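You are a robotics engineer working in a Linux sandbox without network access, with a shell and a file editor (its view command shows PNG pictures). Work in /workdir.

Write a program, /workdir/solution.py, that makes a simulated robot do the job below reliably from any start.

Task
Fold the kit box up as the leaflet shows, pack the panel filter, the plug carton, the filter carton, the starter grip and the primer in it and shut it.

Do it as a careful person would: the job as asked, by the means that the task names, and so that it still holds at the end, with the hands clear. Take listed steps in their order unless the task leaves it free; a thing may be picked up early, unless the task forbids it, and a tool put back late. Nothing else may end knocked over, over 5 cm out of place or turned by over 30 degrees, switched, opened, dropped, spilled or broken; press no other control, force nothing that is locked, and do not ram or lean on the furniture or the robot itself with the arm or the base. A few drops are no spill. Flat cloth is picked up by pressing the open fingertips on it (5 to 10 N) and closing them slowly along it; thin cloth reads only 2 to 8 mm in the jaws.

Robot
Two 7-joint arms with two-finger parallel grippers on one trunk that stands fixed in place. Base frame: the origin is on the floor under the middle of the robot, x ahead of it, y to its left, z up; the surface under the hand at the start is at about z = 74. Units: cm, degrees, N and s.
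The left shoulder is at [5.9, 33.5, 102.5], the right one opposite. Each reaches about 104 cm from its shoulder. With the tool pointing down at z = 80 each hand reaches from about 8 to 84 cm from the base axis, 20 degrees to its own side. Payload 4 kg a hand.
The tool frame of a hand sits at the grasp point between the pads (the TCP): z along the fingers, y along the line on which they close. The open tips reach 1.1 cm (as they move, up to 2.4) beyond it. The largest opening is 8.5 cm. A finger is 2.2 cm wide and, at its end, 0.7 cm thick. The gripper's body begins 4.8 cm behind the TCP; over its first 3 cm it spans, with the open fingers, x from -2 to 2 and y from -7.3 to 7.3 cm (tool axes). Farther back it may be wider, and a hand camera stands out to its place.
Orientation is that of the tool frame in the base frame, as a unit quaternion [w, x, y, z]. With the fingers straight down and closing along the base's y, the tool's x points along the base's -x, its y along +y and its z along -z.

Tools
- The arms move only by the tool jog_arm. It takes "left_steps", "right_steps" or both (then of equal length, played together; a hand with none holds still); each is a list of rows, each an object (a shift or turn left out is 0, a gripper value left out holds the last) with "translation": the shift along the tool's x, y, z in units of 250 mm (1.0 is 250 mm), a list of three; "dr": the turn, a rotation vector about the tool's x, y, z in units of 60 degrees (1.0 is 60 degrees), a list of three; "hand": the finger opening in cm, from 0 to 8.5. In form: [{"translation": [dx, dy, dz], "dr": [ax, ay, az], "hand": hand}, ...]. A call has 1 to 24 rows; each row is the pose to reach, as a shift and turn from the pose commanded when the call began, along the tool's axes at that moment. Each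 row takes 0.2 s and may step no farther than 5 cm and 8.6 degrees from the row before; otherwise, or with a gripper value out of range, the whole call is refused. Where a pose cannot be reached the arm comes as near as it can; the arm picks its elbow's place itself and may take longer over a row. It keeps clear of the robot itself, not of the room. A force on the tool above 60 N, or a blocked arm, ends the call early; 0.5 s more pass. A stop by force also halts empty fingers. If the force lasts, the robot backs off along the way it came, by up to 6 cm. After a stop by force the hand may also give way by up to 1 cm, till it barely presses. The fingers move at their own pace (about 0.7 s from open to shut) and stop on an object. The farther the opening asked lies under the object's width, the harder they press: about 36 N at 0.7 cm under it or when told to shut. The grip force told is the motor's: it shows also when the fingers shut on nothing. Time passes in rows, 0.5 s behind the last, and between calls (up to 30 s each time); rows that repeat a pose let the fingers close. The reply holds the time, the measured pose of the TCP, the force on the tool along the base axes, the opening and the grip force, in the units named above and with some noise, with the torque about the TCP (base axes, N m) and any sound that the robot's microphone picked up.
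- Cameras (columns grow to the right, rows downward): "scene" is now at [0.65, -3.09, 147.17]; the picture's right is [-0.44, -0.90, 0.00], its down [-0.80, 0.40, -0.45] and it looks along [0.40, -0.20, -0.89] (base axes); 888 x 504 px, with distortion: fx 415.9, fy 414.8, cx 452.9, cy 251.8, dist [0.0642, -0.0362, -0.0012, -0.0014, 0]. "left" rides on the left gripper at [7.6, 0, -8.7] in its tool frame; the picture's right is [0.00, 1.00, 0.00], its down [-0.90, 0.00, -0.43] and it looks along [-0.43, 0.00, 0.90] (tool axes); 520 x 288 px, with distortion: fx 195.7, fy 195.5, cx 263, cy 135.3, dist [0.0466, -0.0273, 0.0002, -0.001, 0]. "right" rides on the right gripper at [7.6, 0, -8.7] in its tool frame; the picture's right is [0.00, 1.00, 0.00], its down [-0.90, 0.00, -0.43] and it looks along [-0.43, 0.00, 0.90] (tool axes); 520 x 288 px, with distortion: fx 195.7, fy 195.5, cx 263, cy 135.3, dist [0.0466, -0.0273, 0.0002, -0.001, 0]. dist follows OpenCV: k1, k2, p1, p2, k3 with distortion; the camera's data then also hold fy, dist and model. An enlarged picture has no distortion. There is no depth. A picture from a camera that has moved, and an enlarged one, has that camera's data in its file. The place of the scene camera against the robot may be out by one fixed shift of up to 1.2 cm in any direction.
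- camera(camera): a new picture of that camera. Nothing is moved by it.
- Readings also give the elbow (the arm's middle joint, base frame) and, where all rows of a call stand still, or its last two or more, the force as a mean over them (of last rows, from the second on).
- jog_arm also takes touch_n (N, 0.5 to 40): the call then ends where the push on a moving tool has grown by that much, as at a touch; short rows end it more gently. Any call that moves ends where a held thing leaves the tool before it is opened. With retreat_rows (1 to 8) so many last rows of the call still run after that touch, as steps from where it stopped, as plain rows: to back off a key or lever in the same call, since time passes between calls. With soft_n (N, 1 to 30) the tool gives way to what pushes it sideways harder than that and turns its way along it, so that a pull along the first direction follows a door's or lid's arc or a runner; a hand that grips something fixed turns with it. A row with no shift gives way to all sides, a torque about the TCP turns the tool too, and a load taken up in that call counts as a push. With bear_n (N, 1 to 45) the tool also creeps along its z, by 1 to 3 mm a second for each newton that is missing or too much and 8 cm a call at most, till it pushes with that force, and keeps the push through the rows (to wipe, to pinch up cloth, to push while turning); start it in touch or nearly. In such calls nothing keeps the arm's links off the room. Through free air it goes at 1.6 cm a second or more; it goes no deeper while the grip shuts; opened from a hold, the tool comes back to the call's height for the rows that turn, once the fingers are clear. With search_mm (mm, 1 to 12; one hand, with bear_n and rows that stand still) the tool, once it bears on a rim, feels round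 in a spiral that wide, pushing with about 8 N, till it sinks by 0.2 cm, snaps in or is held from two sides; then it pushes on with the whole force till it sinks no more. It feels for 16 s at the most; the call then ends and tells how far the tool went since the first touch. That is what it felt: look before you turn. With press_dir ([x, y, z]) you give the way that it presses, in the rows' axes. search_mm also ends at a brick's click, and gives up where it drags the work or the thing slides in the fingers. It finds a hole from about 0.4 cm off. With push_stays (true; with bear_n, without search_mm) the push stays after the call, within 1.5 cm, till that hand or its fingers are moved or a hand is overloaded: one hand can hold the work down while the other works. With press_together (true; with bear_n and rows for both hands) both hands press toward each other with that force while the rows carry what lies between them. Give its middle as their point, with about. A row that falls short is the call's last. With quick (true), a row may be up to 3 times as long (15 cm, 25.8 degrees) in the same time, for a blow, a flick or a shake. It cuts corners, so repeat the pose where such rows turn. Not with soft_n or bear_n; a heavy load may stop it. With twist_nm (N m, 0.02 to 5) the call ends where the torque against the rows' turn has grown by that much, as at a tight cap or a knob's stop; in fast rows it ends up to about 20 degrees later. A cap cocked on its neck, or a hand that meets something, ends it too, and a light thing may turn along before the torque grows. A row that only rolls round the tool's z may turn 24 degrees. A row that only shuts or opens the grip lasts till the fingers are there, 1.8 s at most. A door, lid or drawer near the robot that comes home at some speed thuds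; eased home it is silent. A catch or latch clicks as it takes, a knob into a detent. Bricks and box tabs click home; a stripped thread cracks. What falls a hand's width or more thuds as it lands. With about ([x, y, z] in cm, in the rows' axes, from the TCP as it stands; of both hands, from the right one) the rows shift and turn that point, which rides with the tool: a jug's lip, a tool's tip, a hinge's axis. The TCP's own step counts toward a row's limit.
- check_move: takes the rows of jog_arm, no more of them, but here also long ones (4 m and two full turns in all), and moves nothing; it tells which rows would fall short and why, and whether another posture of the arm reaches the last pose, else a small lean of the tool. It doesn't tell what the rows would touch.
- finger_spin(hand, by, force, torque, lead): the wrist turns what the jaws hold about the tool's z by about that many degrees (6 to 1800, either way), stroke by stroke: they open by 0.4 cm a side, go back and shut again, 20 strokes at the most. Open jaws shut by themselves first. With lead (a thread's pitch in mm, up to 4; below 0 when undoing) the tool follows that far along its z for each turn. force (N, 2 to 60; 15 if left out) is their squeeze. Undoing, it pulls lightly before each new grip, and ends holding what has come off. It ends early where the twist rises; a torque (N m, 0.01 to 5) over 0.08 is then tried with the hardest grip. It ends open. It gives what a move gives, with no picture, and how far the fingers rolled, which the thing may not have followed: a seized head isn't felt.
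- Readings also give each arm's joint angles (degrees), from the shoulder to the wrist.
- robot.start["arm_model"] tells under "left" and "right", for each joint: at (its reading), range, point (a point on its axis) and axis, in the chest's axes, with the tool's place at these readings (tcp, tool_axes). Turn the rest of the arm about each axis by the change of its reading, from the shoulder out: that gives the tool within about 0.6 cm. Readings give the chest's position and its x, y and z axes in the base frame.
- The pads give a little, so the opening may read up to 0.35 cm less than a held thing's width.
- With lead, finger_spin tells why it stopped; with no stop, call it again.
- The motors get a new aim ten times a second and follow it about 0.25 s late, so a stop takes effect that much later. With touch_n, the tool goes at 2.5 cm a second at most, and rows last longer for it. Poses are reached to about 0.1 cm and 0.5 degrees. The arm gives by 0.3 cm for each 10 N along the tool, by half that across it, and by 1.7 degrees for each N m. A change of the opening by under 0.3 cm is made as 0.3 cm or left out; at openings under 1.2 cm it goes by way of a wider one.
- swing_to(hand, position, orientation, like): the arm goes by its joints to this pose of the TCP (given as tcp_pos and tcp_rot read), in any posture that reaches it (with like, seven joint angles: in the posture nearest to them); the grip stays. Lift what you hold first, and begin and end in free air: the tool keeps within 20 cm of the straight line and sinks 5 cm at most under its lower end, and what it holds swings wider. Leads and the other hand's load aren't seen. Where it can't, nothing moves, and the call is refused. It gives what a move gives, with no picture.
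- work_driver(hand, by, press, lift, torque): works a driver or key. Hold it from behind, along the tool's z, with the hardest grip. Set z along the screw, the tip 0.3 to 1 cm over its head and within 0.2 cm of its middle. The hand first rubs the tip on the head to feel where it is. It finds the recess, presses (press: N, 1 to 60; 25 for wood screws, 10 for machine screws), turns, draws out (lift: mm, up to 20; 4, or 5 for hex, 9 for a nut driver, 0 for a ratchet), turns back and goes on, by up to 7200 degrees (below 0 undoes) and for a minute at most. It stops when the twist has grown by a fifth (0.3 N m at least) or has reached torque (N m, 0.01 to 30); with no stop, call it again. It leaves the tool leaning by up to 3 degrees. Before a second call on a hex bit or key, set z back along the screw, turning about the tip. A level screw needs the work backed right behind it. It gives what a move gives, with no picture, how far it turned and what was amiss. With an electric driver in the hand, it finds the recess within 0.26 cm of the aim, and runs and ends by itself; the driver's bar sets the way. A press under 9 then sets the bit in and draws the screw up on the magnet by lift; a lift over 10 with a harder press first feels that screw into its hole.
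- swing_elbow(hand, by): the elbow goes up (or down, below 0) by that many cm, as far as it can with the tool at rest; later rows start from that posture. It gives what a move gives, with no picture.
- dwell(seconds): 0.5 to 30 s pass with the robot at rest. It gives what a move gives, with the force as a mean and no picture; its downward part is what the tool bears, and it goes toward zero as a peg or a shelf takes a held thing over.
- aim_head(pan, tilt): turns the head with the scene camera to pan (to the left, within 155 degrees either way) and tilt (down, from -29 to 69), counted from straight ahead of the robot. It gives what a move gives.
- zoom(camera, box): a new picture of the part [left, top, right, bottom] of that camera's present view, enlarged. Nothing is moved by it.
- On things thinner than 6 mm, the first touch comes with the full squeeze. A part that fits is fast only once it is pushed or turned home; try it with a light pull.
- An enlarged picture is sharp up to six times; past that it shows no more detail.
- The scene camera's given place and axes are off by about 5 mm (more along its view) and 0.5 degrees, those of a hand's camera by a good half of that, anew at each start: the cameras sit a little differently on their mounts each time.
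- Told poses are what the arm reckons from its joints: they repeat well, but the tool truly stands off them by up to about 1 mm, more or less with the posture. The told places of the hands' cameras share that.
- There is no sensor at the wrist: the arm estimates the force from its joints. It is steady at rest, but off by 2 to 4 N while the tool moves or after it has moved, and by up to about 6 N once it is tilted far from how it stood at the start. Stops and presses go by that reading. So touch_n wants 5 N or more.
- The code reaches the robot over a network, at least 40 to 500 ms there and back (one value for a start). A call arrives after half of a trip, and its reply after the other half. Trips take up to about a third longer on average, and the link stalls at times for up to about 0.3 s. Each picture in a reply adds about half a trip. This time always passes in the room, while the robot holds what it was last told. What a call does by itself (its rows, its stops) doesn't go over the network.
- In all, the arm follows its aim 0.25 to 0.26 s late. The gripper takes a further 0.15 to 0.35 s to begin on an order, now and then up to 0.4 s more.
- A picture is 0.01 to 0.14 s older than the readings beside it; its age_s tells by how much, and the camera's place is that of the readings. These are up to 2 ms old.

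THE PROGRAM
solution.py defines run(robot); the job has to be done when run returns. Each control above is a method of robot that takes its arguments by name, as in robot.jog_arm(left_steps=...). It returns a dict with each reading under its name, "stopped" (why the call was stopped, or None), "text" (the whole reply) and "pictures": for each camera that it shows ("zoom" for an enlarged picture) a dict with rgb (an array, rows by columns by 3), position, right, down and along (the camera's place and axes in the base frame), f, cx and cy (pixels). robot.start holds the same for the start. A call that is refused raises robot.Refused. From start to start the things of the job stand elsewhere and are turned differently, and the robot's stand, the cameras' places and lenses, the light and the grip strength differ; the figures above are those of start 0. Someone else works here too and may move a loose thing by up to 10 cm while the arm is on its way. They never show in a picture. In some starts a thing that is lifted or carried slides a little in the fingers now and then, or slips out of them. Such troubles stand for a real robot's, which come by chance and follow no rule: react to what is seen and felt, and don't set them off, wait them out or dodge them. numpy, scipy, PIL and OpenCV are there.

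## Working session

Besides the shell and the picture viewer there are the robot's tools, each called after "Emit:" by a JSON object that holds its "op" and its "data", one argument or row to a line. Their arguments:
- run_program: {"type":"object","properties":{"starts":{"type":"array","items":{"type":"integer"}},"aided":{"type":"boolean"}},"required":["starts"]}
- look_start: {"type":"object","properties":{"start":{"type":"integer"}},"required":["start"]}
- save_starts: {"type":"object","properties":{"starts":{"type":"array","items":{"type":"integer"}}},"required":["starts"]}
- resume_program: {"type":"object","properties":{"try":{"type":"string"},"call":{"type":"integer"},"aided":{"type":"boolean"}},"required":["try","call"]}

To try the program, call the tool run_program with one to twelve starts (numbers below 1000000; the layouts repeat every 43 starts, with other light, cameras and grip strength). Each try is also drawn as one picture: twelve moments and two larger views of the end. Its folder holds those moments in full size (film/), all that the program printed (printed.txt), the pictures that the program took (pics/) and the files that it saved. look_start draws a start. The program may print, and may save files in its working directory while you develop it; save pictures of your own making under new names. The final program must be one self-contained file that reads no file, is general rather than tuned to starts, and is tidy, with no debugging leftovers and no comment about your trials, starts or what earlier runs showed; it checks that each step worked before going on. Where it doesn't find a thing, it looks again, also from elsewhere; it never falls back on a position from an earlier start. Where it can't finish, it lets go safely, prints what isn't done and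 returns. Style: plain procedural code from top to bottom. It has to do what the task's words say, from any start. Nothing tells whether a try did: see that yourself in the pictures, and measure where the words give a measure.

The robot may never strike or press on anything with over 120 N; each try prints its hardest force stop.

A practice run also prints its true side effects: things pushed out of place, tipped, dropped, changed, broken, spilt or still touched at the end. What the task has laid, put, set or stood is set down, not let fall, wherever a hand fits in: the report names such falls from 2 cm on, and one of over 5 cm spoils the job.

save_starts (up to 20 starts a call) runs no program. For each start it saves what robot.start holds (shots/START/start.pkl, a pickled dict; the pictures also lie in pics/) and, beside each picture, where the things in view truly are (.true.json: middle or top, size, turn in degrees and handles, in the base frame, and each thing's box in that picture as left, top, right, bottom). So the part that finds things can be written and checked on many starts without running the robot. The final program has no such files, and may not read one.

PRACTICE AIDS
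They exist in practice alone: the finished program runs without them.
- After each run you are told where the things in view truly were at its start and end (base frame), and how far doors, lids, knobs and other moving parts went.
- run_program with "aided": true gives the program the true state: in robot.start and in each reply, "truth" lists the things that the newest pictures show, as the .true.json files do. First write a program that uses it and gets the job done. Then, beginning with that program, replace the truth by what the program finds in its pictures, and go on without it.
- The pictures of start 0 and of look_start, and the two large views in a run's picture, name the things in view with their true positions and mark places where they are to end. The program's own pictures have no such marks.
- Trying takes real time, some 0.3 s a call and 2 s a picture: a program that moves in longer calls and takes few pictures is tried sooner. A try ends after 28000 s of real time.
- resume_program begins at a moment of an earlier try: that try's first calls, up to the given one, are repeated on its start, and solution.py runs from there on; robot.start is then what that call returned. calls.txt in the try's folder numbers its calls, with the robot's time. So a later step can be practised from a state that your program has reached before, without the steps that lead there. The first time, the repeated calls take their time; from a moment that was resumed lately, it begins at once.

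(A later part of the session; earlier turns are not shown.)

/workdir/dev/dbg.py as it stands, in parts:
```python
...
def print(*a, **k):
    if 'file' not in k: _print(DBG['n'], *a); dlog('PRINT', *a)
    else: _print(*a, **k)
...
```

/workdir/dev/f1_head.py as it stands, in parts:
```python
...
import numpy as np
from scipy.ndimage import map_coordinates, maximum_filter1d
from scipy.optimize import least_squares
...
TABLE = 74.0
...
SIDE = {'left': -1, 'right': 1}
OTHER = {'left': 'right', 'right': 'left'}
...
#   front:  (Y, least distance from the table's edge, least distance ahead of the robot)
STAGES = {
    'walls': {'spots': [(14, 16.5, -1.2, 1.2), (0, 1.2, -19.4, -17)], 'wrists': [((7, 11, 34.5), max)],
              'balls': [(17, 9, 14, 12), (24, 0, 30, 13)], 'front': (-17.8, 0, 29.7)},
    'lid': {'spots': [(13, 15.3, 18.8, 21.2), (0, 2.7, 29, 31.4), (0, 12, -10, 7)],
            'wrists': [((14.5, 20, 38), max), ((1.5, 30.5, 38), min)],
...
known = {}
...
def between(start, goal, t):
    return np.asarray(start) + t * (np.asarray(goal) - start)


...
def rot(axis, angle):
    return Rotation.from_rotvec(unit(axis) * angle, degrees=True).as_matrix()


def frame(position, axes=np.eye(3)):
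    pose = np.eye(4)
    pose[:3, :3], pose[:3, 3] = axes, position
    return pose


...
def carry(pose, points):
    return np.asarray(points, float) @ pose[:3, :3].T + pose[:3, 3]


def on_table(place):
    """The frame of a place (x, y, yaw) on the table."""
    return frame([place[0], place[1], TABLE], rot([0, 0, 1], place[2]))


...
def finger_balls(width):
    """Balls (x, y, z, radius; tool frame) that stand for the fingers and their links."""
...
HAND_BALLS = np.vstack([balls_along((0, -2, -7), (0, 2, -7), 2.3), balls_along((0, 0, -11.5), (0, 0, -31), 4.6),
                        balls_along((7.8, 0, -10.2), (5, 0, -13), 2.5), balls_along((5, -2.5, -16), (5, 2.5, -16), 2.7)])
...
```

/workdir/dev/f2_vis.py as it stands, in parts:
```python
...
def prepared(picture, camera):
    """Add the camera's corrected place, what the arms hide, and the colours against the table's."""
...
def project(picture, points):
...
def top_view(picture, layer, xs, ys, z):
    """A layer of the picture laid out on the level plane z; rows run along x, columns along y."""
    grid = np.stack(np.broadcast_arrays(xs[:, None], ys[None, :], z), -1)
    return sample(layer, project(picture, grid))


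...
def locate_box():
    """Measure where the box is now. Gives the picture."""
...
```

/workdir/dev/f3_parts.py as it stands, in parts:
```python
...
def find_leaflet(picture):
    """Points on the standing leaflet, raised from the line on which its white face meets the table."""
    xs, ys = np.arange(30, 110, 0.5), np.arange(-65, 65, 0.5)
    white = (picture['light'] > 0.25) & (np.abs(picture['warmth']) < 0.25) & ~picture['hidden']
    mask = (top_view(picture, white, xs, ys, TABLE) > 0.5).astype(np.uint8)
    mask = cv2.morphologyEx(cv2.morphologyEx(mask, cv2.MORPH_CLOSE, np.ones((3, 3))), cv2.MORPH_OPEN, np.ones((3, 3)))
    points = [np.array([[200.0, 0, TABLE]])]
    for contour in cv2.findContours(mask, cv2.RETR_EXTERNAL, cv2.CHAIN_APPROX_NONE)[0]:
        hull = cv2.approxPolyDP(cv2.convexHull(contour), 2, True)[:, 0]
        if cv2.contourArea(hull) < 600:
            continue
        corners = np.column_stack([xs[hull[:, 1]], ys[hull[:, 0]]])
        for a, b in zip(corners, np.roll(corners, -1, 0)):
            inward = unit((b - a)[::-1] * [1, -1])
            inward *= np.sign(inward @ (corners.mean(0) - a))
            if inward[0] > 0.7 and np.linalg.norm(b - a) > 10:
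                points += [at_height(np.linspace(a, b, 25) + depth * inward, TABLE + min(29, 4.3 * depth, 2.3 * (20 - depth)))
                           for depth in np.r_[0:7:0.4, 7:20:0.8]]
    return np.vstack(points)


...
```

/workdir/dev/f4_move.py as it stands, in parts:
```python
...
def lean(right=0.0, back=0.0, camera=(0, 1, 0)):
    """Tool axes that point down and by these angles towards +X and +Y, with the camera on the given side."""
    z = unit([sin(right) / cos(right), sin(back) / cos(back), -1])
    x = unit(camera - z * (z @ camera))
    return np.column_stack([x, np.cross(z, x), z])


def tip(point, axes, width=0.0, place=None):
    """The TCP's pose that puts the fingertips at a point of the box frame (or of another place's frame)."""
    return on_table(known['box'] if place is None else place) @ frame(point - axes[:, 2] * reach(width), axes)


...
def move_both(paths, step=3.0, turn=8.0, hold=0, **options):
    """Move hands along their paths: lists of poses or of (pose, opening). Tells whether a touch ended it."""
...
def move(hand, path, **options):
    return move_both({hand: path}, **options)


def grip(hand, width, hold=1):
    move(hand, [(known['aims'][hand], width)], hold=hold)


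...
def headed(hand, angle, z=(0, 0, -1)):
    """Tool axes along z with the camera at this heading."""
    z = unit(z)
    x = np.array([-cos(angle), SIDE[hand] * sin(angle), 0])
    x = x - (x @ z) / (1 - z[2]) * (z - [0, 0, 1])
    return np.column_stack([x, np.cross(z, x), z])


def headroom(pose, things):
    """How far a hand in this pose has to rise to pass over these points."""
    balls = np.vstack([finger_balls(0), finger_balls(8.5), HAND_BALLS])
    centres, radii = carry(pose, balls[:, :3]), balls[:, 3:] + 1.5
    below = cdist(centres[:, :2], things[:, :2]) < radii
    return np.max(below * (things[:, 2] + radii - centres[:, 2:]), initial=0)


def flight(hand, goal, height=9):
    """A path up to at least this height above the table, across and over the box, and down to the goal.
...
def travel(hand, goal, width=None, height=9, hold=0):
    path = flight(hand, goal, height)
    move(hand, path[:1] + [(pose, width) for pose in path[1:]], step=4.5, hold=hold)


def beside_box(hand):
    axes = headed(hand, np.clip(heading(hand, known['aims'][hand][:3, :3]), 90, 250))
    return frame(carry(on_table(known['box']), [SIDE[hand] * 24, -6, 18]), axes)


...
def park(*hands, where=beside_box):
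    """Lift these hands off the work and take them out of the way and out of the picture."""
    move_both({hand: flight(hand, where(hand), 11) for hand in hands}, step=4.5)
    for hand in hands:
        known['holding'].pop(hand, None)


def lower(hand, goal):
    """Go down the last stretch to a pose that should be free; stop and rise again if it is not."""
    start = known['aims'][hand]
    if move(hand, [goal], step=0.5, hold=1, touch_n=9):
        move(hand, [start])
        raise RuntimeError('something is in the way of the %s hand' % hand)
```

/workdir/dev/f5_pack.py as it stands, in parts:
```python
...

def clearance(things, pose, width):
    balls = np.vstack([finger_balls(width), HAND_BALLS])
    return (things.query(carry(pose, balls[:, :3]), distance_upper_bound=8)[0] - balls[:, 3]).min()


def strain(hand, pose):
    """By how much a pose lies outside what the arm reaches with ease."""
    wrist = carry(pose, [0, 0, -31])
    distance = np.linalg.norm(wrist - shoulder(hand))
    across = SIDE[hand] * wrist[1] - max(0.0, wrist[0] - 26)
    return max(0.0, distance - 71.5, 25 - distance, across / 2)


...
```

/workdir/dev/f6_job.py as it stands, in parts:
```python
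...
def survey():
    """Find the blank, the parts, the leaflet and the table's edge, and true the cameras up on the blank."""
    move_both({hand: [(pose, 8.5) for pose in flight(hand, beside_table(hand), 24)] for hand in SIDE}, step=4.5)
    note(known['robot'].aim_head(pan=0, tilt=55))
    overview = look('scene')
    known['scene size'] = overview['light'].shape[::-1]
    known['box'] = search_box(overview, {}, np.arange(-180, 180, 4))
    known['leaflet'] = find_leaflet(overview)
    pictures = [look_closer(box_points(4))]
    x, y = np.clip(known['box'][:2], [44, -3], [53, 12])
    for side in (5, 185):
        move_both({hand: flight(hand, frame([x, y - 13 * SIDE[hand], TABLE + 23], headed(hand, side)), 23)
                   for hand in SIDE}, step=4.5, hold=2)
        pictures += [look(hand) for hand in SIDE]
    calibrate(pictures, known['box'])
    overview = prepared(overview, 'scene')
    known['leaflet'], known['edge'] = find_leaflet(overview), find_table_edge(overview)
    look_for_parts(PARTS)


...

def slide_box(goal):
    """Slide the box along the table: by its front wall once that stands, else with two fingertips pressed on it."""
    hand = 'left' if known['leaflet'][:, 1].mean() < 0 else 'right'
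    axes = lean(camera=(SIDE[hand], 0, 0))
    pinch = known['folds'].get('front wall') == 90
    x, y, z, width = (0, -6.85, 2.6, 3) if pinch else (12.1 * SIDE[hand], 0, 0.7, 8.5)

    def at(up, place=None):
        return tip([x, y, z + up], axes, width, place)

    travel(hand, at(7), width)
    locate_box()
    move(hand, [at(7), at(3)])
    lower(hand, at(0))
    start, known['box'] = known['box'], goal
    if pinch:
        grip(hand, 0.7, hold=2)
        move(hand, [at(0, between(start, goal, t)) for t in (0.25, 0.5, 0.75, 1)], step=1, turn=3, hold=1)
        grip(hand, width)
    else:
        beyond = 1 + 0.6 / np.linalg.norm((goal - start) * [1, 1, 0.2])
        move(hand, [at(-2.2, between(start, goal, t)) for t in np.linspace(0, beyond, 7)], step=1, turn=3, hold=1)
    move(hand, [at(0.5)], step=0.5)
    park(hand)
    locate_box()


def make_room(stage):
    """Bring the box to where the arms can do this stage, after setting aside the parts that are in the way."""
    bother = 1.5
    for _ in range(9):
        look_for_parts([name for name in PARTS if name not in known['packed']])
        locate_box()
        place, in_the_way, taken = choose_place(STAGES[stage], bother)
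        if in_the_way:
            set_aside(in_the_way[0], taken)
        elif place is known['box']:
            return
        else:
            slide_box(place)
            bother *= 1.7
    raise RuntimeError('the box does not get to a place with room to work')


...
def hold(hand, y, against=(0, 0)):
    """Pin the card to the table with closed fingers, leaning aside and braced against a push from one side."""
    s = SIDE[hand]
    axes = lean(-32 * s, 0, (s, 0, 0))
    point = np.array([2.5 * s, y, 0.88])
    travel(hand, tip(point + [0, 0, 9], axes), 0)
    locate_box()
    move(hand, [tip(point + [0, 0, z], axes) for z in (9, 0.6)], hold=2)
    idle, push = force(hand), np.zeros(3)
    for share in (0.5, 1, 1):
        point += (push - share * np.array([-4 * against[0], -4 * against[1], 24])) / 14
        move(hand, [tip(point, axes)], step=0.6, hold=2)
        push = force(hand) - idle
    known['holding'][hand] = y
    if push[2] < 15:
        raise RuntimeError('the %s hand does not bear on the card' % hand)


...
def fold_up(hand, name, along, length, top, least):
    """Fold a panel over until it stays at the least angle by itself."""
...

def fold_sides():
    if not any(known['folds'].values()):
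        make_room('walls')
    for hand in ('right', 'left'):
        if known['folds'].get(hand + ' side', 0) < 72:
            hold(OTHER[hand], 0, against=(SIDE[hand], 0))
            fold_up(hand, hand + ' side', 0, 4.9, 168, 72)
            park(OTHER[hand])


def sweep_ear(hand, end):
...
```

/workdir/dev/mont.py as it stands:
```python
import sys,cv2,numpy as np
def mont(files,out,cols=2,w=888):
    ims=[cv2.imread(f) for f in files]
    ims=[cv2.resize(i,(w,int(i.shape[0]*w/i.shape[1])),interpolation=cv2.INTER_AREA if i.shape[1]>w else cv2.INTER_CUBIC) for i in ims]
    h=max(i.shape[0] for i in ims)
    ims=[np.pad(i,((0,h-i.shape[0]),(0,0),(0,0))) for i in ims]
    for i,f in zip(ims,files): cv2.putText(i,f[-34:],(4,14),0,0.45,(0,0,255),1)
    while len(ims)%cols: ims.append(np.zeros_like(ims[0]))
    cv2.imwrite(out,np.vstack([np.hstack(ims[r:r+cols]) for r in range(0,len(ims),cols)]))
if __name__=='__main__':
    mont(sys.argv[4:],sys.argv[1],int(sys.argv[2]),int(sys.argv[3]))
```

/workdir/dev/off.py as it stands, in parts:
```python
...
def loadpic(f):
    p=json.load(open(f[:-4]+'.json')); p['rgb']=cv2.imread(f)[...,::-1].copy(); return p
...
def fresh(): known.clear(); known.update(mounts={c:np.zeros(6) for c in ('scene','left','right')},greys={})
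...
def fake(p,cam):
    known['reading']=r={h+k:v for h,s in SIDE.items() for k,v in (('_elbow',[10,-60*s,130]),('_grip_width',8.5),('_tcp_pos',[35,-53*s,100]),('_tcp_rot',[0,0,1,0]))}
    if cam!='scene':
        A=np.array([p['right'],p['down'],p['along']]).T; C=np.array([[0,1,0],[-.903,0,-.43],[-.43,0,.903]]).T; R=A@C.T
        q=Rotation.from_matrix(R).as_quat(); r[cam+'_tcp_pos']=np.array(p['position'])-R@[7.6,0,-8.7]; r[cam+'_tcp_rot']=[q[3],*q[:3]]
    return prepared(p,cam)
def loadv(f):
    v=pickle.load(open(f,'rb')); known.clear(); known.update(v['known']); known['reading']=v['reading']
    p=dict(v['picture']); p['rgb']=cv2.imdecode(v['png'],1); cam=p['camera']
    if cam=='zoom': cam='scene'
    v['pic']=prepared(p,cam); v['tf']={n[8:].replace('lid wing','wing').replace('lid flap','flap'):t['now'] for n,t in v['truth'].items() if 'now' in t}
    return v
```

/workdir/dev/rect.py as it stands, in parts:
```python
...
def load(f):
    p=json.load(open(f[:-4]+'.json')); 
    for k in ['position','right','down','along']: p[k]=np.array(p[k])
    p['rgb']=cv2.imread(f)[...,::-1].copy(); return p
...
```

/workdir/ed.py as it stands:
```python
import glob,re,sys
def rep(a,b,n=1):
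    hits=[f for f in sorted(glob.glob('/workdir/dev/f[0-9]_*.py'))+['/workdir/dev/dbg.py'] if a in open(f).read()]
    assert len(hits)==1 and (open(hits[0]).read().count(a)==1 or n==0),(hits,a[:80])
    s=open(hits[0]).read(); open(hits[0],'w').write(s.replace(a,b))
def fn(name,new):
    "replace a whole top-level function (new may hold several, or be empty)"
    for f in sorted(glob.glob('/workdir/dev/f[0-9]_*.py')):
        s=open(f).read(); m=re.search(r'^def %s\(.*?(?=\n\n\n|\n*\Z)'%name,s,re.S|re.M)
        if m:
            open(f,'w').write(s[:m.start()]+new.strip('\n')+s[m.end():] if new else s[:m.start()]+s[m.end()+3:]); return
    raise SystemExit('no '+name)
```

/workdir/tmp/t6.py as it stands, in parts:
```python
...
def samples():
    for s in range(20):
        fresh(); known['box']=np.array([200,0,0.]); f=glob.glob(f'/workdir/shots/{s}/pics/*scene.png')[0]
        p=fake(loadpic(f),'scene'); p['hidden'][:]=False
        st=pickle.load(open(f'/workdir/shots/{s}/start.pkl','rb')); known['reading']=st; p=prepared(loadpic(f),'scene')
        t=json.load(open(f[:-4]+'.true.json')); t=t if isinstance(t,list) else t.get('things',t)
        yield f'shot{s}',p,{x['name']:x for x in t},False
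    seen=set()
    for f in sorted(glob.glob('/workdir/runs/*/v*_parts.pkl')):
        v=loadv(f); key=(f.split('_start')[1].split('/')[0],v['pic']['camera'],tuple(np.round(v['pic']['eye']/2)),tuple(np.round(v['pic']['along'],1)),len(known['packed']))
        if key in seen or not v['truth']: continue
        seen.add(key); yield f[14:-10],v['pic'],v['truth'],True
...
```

View /workdir/tmp/o.png

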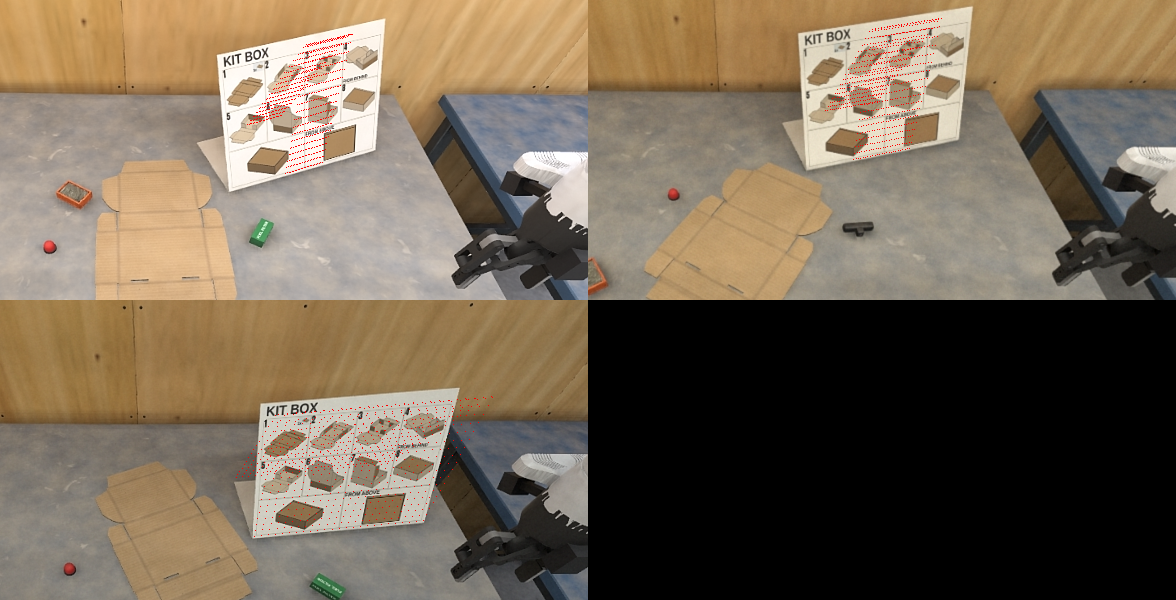

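```bash
cd /workdir; cat > tmp/t8.py <<'E'
exec(open('/workdir/dev/off.py').read())
ims=[]
for r in sys.argv[1:]:
    d=glob.glob(f'/workdir/runs/{r}*')[0]
    f=sorted(glob.glob(d+'/v*_parts.pkl'))[0]; v=loadv(f); picture=v['pic']
    xs, ys = np.arange(30, 110, 0.5), np.arange(-65, 65, 0.5)
    L=top_view(picture,picture['light'],xs,ys,TABLE); W=top_view(picture,picture['warmth'],xs,ys,TABLE)
    white = (picture['light'] > 0.25) & (np.abs(picture['warmth']) < 0.25) & ~picture['hidden']
    mask = (top_view(picture, white, xs, ys, TABLE) > 0.5).astype(np.uint8)
    ims.append(np.hstack([np.clip(L*200+100,0,255),np.clip(W*250+128,0,255),mask*255])[::-1,::-1].astype(np.uint8))
cv2.imwrite('/workdir/tmp/o.png',cv2.resize(np.vstack(ims),None,fx=1.5,fy=1.5))
E
python3 tmp/t8.py 046_start0 046_start3 046_start13
```

```text
(no output)
```

View /workdir/tmp/o.png

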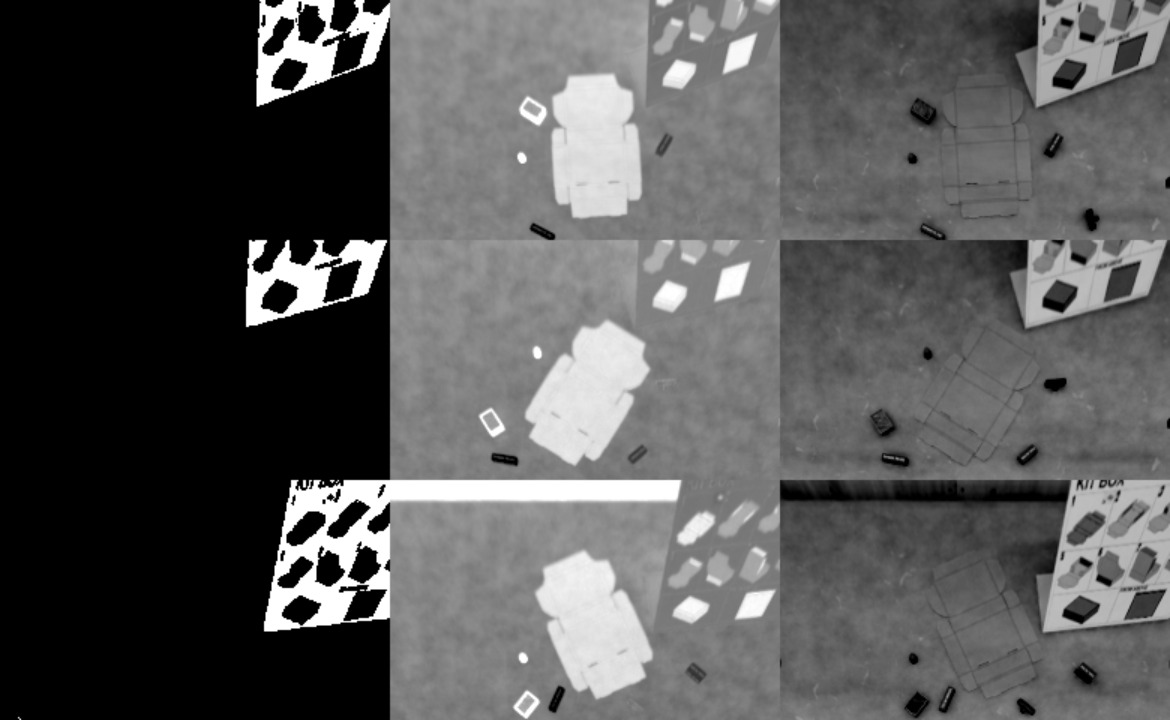

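```bash
cd /workdir; cat > tmp/t8.py <<'E'
exec(open('/workdir/dev/off.py').read())
for r in sys.argv[1:]:
    d=glob.glob(f'/workdir/runs/{r}*')[0]
    f=sorted(glob.glob(d+'/v*_parts.pkl'))[0]; v=loadv(f); picture=v['pic']
    l=find_leaflet(picture)[1:]; f=l[l[:,2]<74.1]; print(r,f[::25],f[24::25])
    print(sorted(glob.glob(d+'/pics/*scene.png'))[:4])
E
python3 tmp/t8.py 046_start0 046_start3 046_start13; python3 dev/mont.py tmp/o.png 2 700 $(ls runs/046_start0/pics/*scene.png | head -4)
```

```text
046_start0 [[ 84.  -45.5  74. ]] [[ 75. -21.  74.]]
['/workdir/runs/046_start0/pics/000_scene.png', '/workdir/runs/046_start0/pics/004_scene.png', '/workdir/runs/046_start0/pics/017_scene.png', '/workdir/runs/046_start0/pics/019_scene.png']
046_start3 [[ 88.  -44.5  74. ]] [[ 81.5 -17.5  74. ]]
['/workdir/runs/046_start3/pics/000_scene.png', '/workdir/runs/046_start3/pics/003_scene.png', '/workdir/runs/046_start3/pics/015_scene.png', '/workdir/runs/046_start3/pics/017_scene.png']
046_start13 [[ 64. -65.  74.]] [[ 59.5 -23.5  74. ]]
['/workdir/runs/046_start13/pics/000_scene.png', '/workdir/runs/046_start13/pics/003_scene.png', '/workdir/runs/046_start13/pics/016_scene.png', '/workdir/runs/046_start13/pics/018_scene.png']
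```

View /workdir/tmp/o.png

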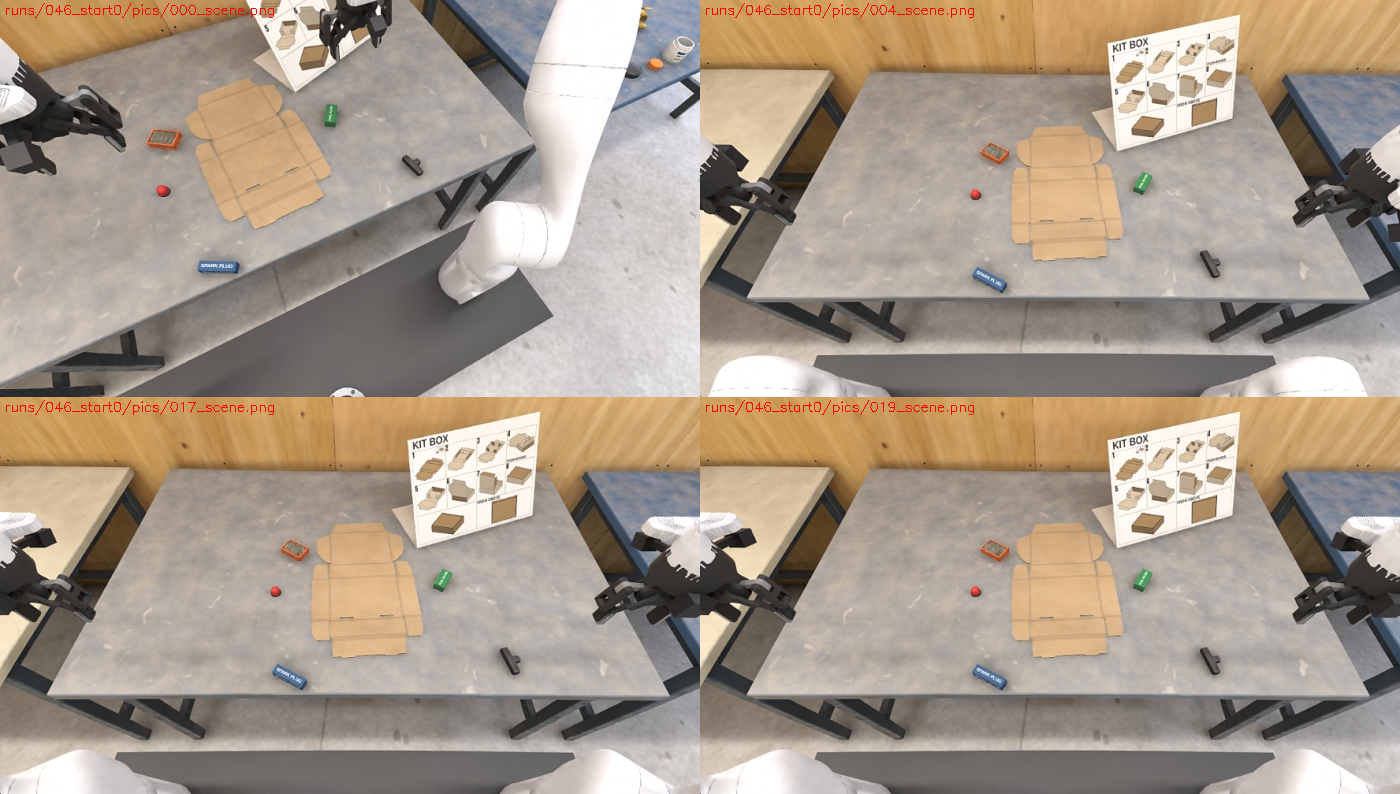

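```bash
cd /workdir; python3 - <<'E'
from ed import *
rep('''    mask = cv2.morphologyEx(cv2.morphologyEx(mask, cv2.MORPH_CLOSE, np.ones((3, 3))), cv2.MORPH_OPEN, np.ones((3, 3)))
    points = [np.array([[200.0, 0, TABLE]])]''','''    mask = binary_fill_holes(cv2.morphologyEx(mask, cv2.MORPH_CLOSE, np.ones((7, 7)))).astype(np.uint8)
    mask = cv2.morphologyEx(mask, cv2.MORPH_OPEN, np.ones((3, 3)))
    points = [np.array([[200.0, 0, TABLE]])]''')
rep("from scipy.ndimage import map_coordinates,","from scipy.ndimage import binary_fill_holes, map_coordinates,")
rep('''def clearance(things, pose, width):
    balls = np.vstack([finger_balls(width), HAND_BALLS])
    return (things.query(carry(pose, balls[:, :3]), distance_upper_bound=8)[0] - balls[:, 3]).min()


''','')
rep('''def headroom(pose, things):''','''def clearance(things, pose, width):
    balls = np.vstack([finger_balls(width), HAND_BALLS])
    return (things.query(carry(pose, balls[:, :3]), distance_upper_bound=12)[0] - balls[:, 3]).min()


def off_leaflet(poses):
    """The first of these poses in which a hand keeps well off the leaflet, else the one that keeps farthest off."""
    leaflet = cKDTree(known['leaflet'])
    return max(poses, key=lambda pose: min(6, clearance(leaflet, pose, 8.5)))


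def headroom(pose, things):''')
rep('''    return frame(carry(on_table(known['box']), [SIDE[hand] * 24, -6, 18]), axes)
''','''    place = carry(on_table(known['box']), [SIDE[hand] * 24, -6, 18])
    return off_leaflet([frame(place - [nearer, 0, 0], axes) for nearer in range(0, 21, 4)])
''')
rep('''    axes = lean(-32 * s, 0, (s, 0, 0))
    point = np.array([2.5 * s, y, 0.88])
    travel(''','''    point = np.array([2.5 * s, y, 0.88])
    leans = [rot([0, 0, 1], -s * swing) @ lean(-32 * s, 0, (s, 0, 0)) for swing in (0, 15, 30, 45)]
    axes = on_table(known['box'])[:3, :3].T @ off_leaflet([tip(point + [0, 0, 5], axes) for axes in leans])[:3, :3]
    travel(''')
rep('''    for side in (5, 185):
        move_both({hand: flight(hand, frame([x, y - 13 * SIDE[hand], TABLE + 23], headed(hand, side)), 23)
                   for hand in SIDE}, step=4.5, hold=2)
''','''    for side in (5, 185):
        views = {hand: [frame([x - nearer, y - 13 * SIDE[hand], TABLE + 23], headed(hand, side)) for nearer in (0, 3, 6)]
                 for hand in SIDE}
        move_both({hand: flight(hand, off_leaflet(views[hand]), 23) for hand in SIDE}, step=4.5, hold=2)
''')
fn('slide_box','''
def far_hand():
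    """The hand on the side that is away from the leaflet."""
    return 'left' if known['leaflet'][:, 1].mean() < 0 else 'right'


def slide_box(goal):
    """Pinch a standing wall and slide the box along the table by it."""
    hand = far_hand()
    if known['folds'].get('front wall') == 90:
        x, y, axes, shut = 0, -6.85, lean(camera=(SIDE[hand], 0, 0)), 0.7
    else:
        x, y, axes, shut = 10.1 * SIDE[hand], 0, lean(), 0

    def at(z, place=None):
        return tip([x, y, z], axes, 3.5, place)

    travel(hand, at(9.6), 3.5)
    locate_box()
    move(hand, [at(9.6), at(6.2)])
    lower(hand, at(2.8))
    grip(hand, shut, hold=2)
    start, known['box'] = known['box'], goal
    move(hand, [at(2.8, between(start, goal, t)) for t in (0.25, 0.5, 0.75, 1)], step=1, turn=3, hold=1)
    grip(hand, 3.5)
    move(hand, [at(7)])
    park(hand)
    locate_box()
''')
rep('''    bother = 1.5
''','''    bother = 1.5 if any(known['folds'].values()) else 1000
''')
fn('fold_sides','''
def fold_sides():
    """Fold the sides up. The first one serves as a handle to bring the box to a good place for the rest."""
    for hand, stage in ((far_hand(), 'first side'), (OTHER[far_hand()], 'walls')):
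        if known['folds'].get(hand + ' side', 0) < 72:
            make_room(stage)
            hold(OTHER[hand], 0, against=(SIDE[hand], 0))
            fold_up(hand, hand + ' side', 0, 4.9, 168, 72)
            park(OTHER[hand])
''')
rep('''    bother = 1.5 if any(known['folds'].values()) else 1000
''','''    bother = 1000 if stage == 'first side' else 1.5
''')
rep('''STAGES = {
''','''STAGES = {
    'first side': {'spots': [(14, 16.3, -1.2, 1.2)], 'wrists': [((12, 0, 34.5), min)],
                   'balls': [(0, 0, 10, 10)], 'front': (-17.8, 0, 0)},
''')
E
python3 tmp/t8.py 046_start0 046_start3 046_start13 | grep -v png
cat > tmp/t9.py <<'E'
exec(open('/workdir/dev/off.py').read())
ims=[]
for s in range(20):
    fresh(); known['box']=np.array([200,0,0.]); f=glob.glob(f'/workdir/shots/{s}/pics/*scene.png')[0]
    p=fake(loadpic(f),'scene'); st=pickle.load(open(f'/workdir/shots/{s}/start.pkl','rb')); known['reading']=st; known['greys']={}; p=prepared(loadpic(f),'scene')
    l=find_leaflet(p)[1:]; im=cv2.cvtColor(p['rgb'],cv2.COLOR_RGB2BGR).copy()
    for q in project(p,l): cv2.circle(im,(int(q[0]),int(q[1])),1,(0,0,255),-1)
    cv2.putText(im,str(s),(10,60),0,2,(0,0,255),3); ims.append(cv2.resize(im,(320,182),interpolation=cv2.INTER_AREA))
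cv2.imwrite('/workdir/tmp/o.png',np.vstack([np.hstack(ims[i:i+4]) for i in range(0,20,4)]))
E
./mk tries=2; python3 tmp/t9.py
```

```text
046_start0 [[ 88.5 -59.   74. ]] [[ 75. -21.  74.]]
046_start3 [[ 92.  -57.5  74. ]] [[ 81.5 -17.5  74. ]]
046_start13 [[ 63.5 -65.   74. ]] [[ 59.5 -23.5  74. ]]
```

View /workdir/tmp/o.png

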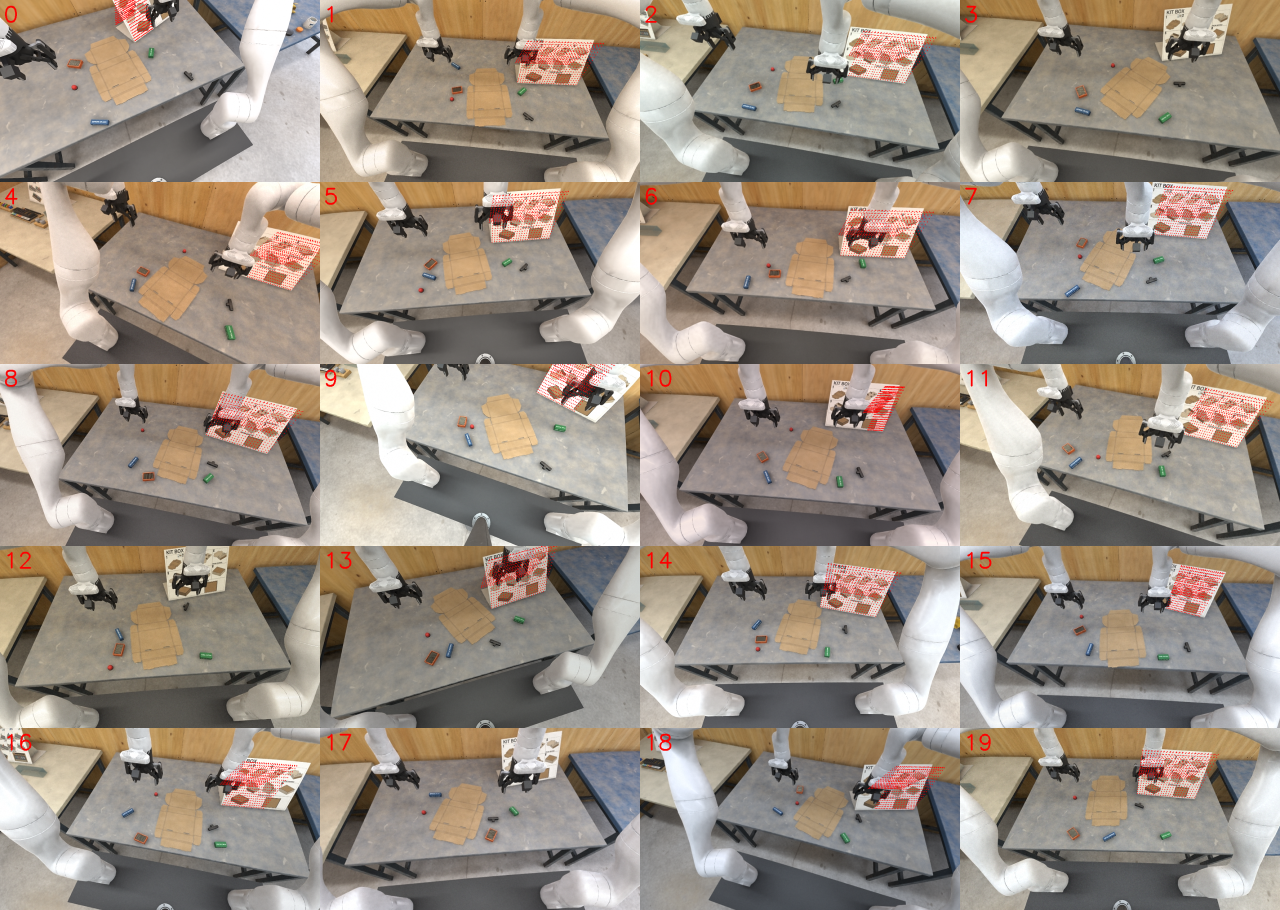

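```bash
cd /workdir; python3 - <<'E'
from ed import *
rep("known['leaflet'][:, 1].mean() < 0","known['leaflet'][:, 1].mean() <= 0")
E
./mk tries=2
cat > sm <<'E'
#!/bin/bash
# short digest of runs: troubles, placements, odd stops
for d in /workdir/runs/$1*; do echo "## $(basename $d)"; grep -E "PRINT|PLACE|TXT|False|missed" $d/log.txt | grep -v "heard: click, click\|force on the tool changed" | cut -c1-170 | sed 's/\.0\b//g; s/; the commanded pose.*//'; done
E
chmod +x sm
```

```text
(no output)
```

Emit:
{"op": "run_program", "data": {
  "starts": [13,9,4,11],
  "aided": true
}}

```text
start 13: the program ran to its end; ended at 970 s after 455 calls; force stops 0; side effects: none; picture: runs/049_start13/film.png
truly, at the start (base frame, cm): kit box middle [56.0, -5.2, 74.1], turned -66.0 degrees; panel filter middle [34.1, 18.8, 75.0], turned -38.0 degrees; kit box inside top [56.1, -5.1, 74.3], turned -66.0 degrees; plug carton middle [35.8, 8.9, 75.1], turned 156.0 degrees; filter carton middle [44.6, -36.6, 75.1], turned 49.0 degrees; starter grip middle [33.1, -16.8, 74.9], turned -129.0 degrees; primer middle [49.6, 20.1, 75.1], turned -178.0 degrees; kit box left back ear middle [59.8, 9.7, 74.1], turned to 0.0 degrees (shut 90.0, open 0.0); kit box left side middle [51.0, 5.8, 74.1], turned to 0.0 degrees (shut 90.0, open 0.0); kit box right front ear middle [52.1, -20.3, 74.1], turned to -0.0 degrees (shut 90.0, open 0.0); kit box left lid wing middle [68.8, 12.7, 74.1], turned to 0.0 degrees (shut 90.0, open 0.0); kit box left front ear middle [42.1, 1.8, 74.1], turned to -0.0 degrees (shut 90.0, open 0.0); kit box inner wall middle [42.2, -11.4, 74.1], turned to -0.0 degrees (shut 90.0, open 0.0); kit box wall top middle [44.7, -10.3, 74.1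], turned to -0.0 degrees (shut 90.0, open 0.0); kit box right side middle [61.0, -16.3, 74.1], turned to 0.0 degrees (shut 90.0, open 0.0); kit box front wall middle [47.2, -9.2, 74.1], turned to -0.0 degrees (shut 90.0, open 0.0)
truly, at the end (base frame, cm): kit box middle [43.1, 3.8, 74.1], turned -78.0 degrees; panel filter middle [40.8, 8.1, 75.3], turned 12.0 degrees; kit box inside top [43.3, 3.9, 74.3], turned -78.0 degrees; plug carton middle [46.0, 8.4, 75.4], turned 102.0 degrees; filter carton middle [42.6, -1.6, 75.4], turned 12.0 degrees; starter grip middle [47.4, 0.3, 75.2], turned -78.0 degrees; primer middle [41.7, 2.7, 75.4], turned 103.0 degrees; kit box right side middle [45.2, -5.6, 76.6], turned to 89.6 degrees (shut 90.0, open 0.0); kit box left side middle [41.1, 13.3, 76.6], turned to 89.6 degrees (shut 90.0, open 0.0); kit box right lid wing middle [45.5, -5.1, 77.0], turned to 89.1 degrees (shut 90.0, open 0.0); kit box left lid wing middle [41.6, 12.9, 77.0], turned to 90.3 degrees (shut 90.0, open 0.0); kit box left front ear middle [35.0, 9.0, 76.6], turned to 89.6 degrees (shut 90.0, open 0.0); kit box right back ear middle [51.3, -1.5, 76.6], turned to 89.4 degrees (shut 90.0, open 0.0); kit box left back ear middle [48.3, 12.0, 76.6], turned to 89.4 degrees (shut 90.0, open 0.0); kit box wall top middle [36.4, 2.4, 79.1], turned to 76.8 degrees (shut 90.0, open 0.0); kit box lid middle [43.8, 4.0, 78.8], turned to 94.5 degrees (shut 90.0, open 0.0)
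truly, parts that move: kit box left back ear turns from 90 (shut) to 0 (open) degrees: 0 at the start, -38.8 to 155.5 on the way, 89.4 at the end; kit box left side turns from 90 (shut) to 0 (open) degrees: 0 at the start, 0 to 150.3 on the way, 89.6 at the end; kit box right front ear turns from 90 (shut) to 0 (open) degrees: -0 at the start, -34.8 to 158.4 on the way, 89.6 at the end; kit box left lid wing turns from 90 (shut) to 0 (open) degrees: 0 at the start, 0 to 171 on the way, 90.3 at the end; kit box left front ear turns from 90 (shut) to 0 (open) degrees: -0 at the start, -38.9 to 158.6 on the way, 89.6 at the end; kit box inner wall turns from 90 (shut) to 0 (open) degrees: -0 at the start, -0 to 148.1 on the way, 103.4 at the end; kit box wall top turns from 90 (shut) to 0 (open) degrees: -0 at the start, -0 to 79.6 on the way, 76.8 at the end; kit box right side turns from 90 (shut) to 0 (open) degrees: 0 at the start, 0 to 149.2 on the way, 89.6 at the end
417 Trouble on the way to shut the lid: the lid does not stay shut.
455 The kit box is folded, packed and shut.
455 end t=967

start 9: the program ran to its end; ended at 35 s after 20 calls; force stops 0; side effects: none; picture: runs/049_start9/film.png
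truly, at the start (base frame, cm): kit box middle [49.0, 0.2, 74.1], turned -58.0 degrees; panel filter middle [45.0, 30.7, 75.0], turned -169.0 degrees; kit box inside top [49.1, 0.2, 74.3], turned -58.0 degrees; plug carton middle [34.1, 22.2, 75.1], turned -141.0 degrees; filter carton middle [60.2, -28.5, 75.1], turned 94.0 degrees; starter grip middle [32.4, -24.3, 74.9], turned -116.0 degrees; primer middle [43.8, 23.8, 75.1], turned -165.0 degrees; kit box left lid wing middle [59.2, 19.7, 74.1], turned to 0.0 degrees (shut 90.0, open 0.0); kit box right front ear middle [47.2, -15.3, 74.1], turned to -0.0 degrees (shut 90.0, open 0.0); kit box left back ear middle [50.6, 15.5, 74.1], turned to 0.0 degrees (shut 90.0, open 0.0); kit box right side middle [55.4, -10.1, 74.1], turned to 0.0 degrees (shut 90.0, open 0.0); kit box front wall middle [40.8, -5.0, 74.1], turned to -0.0 degrees (shut 90.0, open 0.0); kit box wall top middle [38.5, -6.5, 74.1], turned to -0.0 degrees (shut 90.0, open 0.0); kit box inner wall middle [36.2, -7.9, 74.1], turned to -0.0 degrees (shut 90.0, open 0.0); kit box right back ear middle [63.5, -5.0, 74.1], turned to 0.0 degrees (shut 90.0, open 0.0); kit box left side middle [42.5, 10.4, 74.1], turned to 0.0 degrees (shut 90.0, open 0.0)
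truly, at the end (base frame, cm): kit box middle [49.0, 0.2, 74.1], turned -58.0 degrees; panel filter middle [45.0, 30.7, 75.0], turned -169.0 degrees; kit box inside top [49.1, 0.2, 74.3], turned -58.0 degrees; plug carton middle [34.1, 22.2, 75.1], turned -141.0 degrees; filter carton middle [60.2, -28.5, 75.1], turned 94.0 degrees; starter grip middle [32.4, -24.3, 74.9], turned -116.0 degrees; primer middle [43.8, 23.8, 75.1], turned -165.0 degrees; kit box right front ear middle [47.2, -15.3, 74.1], turned to -0.0 degrees (shut 90.0, open 0.0)
truly, parts that move: kit box left lid wing turns from 90 (shut) to 0 (open) degrees: 0 at the start, 0 to 0 on the way, 0 at the end; kit box right front ear turns from 90 (shut) to 0 (open) degrees: -0 at the start, -0 to -0 on the way, -0 at the end; kit box left back ear turns from 90 (shut) to 0 (open) degrees: 0 at the start, 0 to 0 on the way, 0 at the end; kit box right side turns from 90 (shut) to 0 (open) degrees: 0 at the start, 0 to 0 on the way, 0 at the end; kit box front wall turns from 90 (shut) to 0 (open) degrees: -0 at the start, -0 to -0 on the way, -0 at the end; kit box wall top turns from 90 (shut) to 0 (open) degrees: -0 at the start, -0 to -0 on the way, -0 at the end; kit box inner wall turns from 90 (shut) to 0 (open) degrees: -0 at the start, -0 to -0 on the way, -0 at the end; kit box right back ear turns from 90 (shut) to 0 (open) degrees: 0 at the start, 0 to 0 on the way, 0 at the end
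8 Trouble on the way to find the blank and the parts: a pose is out of reach.
18 Trouble on the way to find the blank and the parts: a pose is out of reach.
20 stopped by harness
20 end t=35

start 4: the program ran to its end; ended at 41 s after 20 calls; force stops 0; side effects: none; picture: runs/049_start4/film.png
truly, at the start (base frame, cm): kit box middle [42.8, 16.9, 74.1], turned -103.0 degrees; panel filter middle [47.4, 37.5, 75.0], turned -94.0 degrees; kit box inside top [42.9, 16.9, 74.3], turned -103.0 degrees; plug carton middle [35.9, 37.9, 75.1], turned 20.0 degrees; filter carton middle [32.8, -19.3, 75.1], turned 25.0 degrees; starter grip middle [47.7, -16.7, 74.9], turned -161.0 degrees; primer middle [76.7, 19.6, 75.1], turned 24.0 degrees; kit box right back ear middle [49.3, 3.0, 74.1], turned to 0.0 degrees (shut 90.0, open 0.0); kit box right side middle [40.0, 5.1, 74.1], turned to 0.0 degrees (shut 90.0, open 0.0); kit box right lid wing middle [58.7, 1.8, 74.1], turned to 0.0 degrees (shut 90.0, open 0.0); kit box right front ear middle [30.5, 7.4, 74.1], turned to -0.0 degrees (shut 90.0, open 0.0); kit box back wall middle [52.1, 14.7, 74.1], turned to -0.0 degrees (shut 90.0, open 0.0); kit box lid middle [61.0, 12.6, 74.1], turned to -0.0 degrees (shut 90.0, open 0.0); kit box left side middle [45.6, 28.7, 74.1], turned to 0.0 degrees (shut 90.0, open 0.0); kit box front wall middle [33.4, 19.2, 74.1], turned to -0.0 degrees (shut 90.0, open 0.0); kit box left front ear middle [36.1, 31.0, 74.1], turned to -0.0 degrees (shut 90.0, open 0.0)
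truly, at the end (base frame, cm): kit box middle [42.8, 16.9, 74.1], turned -103.0 degrees; panel filter middle [47.4, 37.5, 75.0], turned -94.0 degrees; kit box inside top [42.9, 16.9, 74.3], turned -103.0 degrees; plug carton middle [35.9, 37.9, 75.1], turned 20.0 degrees; filter carton middle [32.8, -19.3, 75.1], turned 25.0 degrees; starter grip middle [47.7, -16.7, 74.9], turned -161.0 degrees; primer middle [76.7, 19.6, 75.1], turned 24.0 degrees; kit box left front ear middle [36.1, 31.0, 74.1], turned to -0.0 degrees (shut 90.0, open 0.0); kit box left side middle [45.6, 28.7, 74.1], turned to 0.0 degrees (shut 90.0, open 0.0); kit box inner wall middle [28.0, 20.4, 74.1], turned to -0.0 degrees (shut 90.0, open 0.0); kit box wall top middle [30.7, 19.8, 74.1], turned to -0.0 degrees (shut 90.0, open 0.0); kit box front wall middle [33.4, 19.2, 74.1], turned to -0.0 degrees (shut 90.0, open 0.0); kit box left back ear middle [54.9, 26.5, 74.1], turned to 0.0 degrees (shut 90.0, open 0.0)
truly, parts that move: kit box right back ear turns from 90 (shut) to 0 (open) degrees: 0 at the start, 0 to 0 on the way, 0 at the end; kit box right side turns from 90 (shut) to 0 (open) degrees: 0 at the start, 0 to 0 on the way, 0 at the end; kit box right lid wing turns from 90 (shut) to 0 (open) degrees: 0 at the start, 0 to 0 on the way, 0 at the end; kit box right front ear turns from 90 (shut) to 0 (open) degrees: -0 at the start, -0 to -0 on the way, -0 at the end; kit box back wall turns from 90 (shut) to 0 (open) degrees: -0 at the start, -0 to -0 on the way, -0 at the end; kit box lid turns from 90 (shut) to 0 (open) degrees: -0 at the start, -0 to -0 on the way, -0 at the end; kit box left side turns from 90 (shut) to 0 (open) degrees: 0 at the start, 0 to 0 on the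 way, 0 at the end; kit box front wall turns from 90 (shut) to 0 (open) degrees: -0 at the start, -0 to -0 on the way, -0 at the end
8 Trouble on the way to find the blank and the parts: a pose is out of reach.
18 Trouble on the way to find the blank and the parts: a pose is out of reach.
20 stopped by harness
20 end t=41

start 11: the program ran to its end; ended at 29 s after 14 calls; force stops 0; side effects: none; picture: runs/049_start11/film.png
truly, at the start (base frame, cm): kit box middle [57.2, 14.4, 74.1], turned -78.0 degrees; panel filter middle [43.2, 51.1, 75.0], turned -118.0 degrees; kit box inside top [57.4, 14.4, 74.3], turned -78.0 degrees; plug carton middle [35.0, 41.7, 75.1], turned 157.0 degrees; filter carton middle [44.0, -8.6, 75.1], turned 18.0 degrees; starter grip middle [56.5, -10.0, 74.9], turned -42.0 degrees; primer middle [42.9, 30.7, 75.1], turned 154.0 degrees; kit box left side middle [54.6, 26.2, 74.1], turned to 0.0 degrees (shut 90.0, open 0.0); kit box left front ear middle [45.1, 24.2, 74.1], turned to -0.0 degrees (shut 90.0, open 0.0); kit box right front ear middle [50.2, 0.5, 74.1], turned to -0.0 degrees (shut 90.0, open 0.0); kit box inner wall middle [42.4, 11.2, 74.1], turned to -0.0 degrees (shut 90.0, open 0.0); kit box wall top middle [45.1, 11.8, 74.1], turned to -0.0 degrees (shut 90.0, open 0.0); kit box left back ear middle [64.0, 28.2, 74.1], turned to 0.0 degrees (shut 90.0, open 0.0); kit box front wall middle [47.8, 12.4, 74.1], turned to -0.0 degrees (shut 90.0, open 0.0); kit box right side middle [59.7, 2.6, 74.1], turned to 0.0 degrees (shut 90.0, open 0.0); kit box left lid wing middle [73.5, 29.2, 74.1], turned to 0.0 degrees (shut 90.0, open 0.0)
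truly, at the end (base frame, cm): kit box middle [57.2, 14.4, 74.1], turned -78.0 degrees; panel filter middle [43.2, 51.1, 75.0], turned -118.0 degrees; kit box inside top [57.4, 14.4, 74.3], turned -78.0 degrees; plug carton middle [35.0, 41.7, 75.1], turned 157.0 degrees; filter carton middle [44.0, -8.6, 75.1], turned 18.0 degrees; starter grip middle [56.5, -10.0, 74.9], turned -42.0 degrees; primer middle [42.9, 30.7, 75.1], turned 154.0 degrees; kit box left front ear middle [45.1, 24.2, 74.1], turned to -0.0 degrees (shut 90.0, open 0.0); kit box left side middle [54.6, 26.2, 74.1], turned to 0.0 degrees (shut 90.0, open 0.0); kit box left back ear middle [64.0, 28.2, 74.1], turned to 0.0 degrees (shut 90.0, open 0.0)
truly, parts that move: kit box left side turns from 90 (shut) to 0 (open) degrees: 0 at the start, 0 to 0 on the way, 0 at the end; kit box left front ear turns from 90 (shut) to 0 (open) degrees: -0 at the start, -0 to -0 on the way, -0 at the end; kit box right front ear turns from 90 (shut) to 0 (open) degrees: -0 at the start, -0 to -0 on the way, -0 at the end; kit box inner wall turns from 90 (shut) to 0 (open) degrees: -0 at the start, -0 to -0 on the way, -0 at the end; kit box wall top turns from 90 (shut) to 0 (open) degrees: -0 at the start, -0 to -0 on the way, -0 at the end; kit box left back ear turns from 90 (shut) to 0 (open) degrees: 0 at the start, 0 to 0 on the way, 0 at the end; kit box front wall turns from 90 (shut) to 0 (open) degrees: -0 at the start, -0 to -0 on the way, -0 at the end; kit box right side turns from 90 (shut) to 0 (open) degrees: 0 at the start, 0 to 0 on the way, 0 at the end
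5 Trouble on the way to find the blank and the parts: a pose is out of reach.
12 Trouble on the way to find the blank and the parts: a pose is out of reach.
14 stopped by harness
14 end t=29
```

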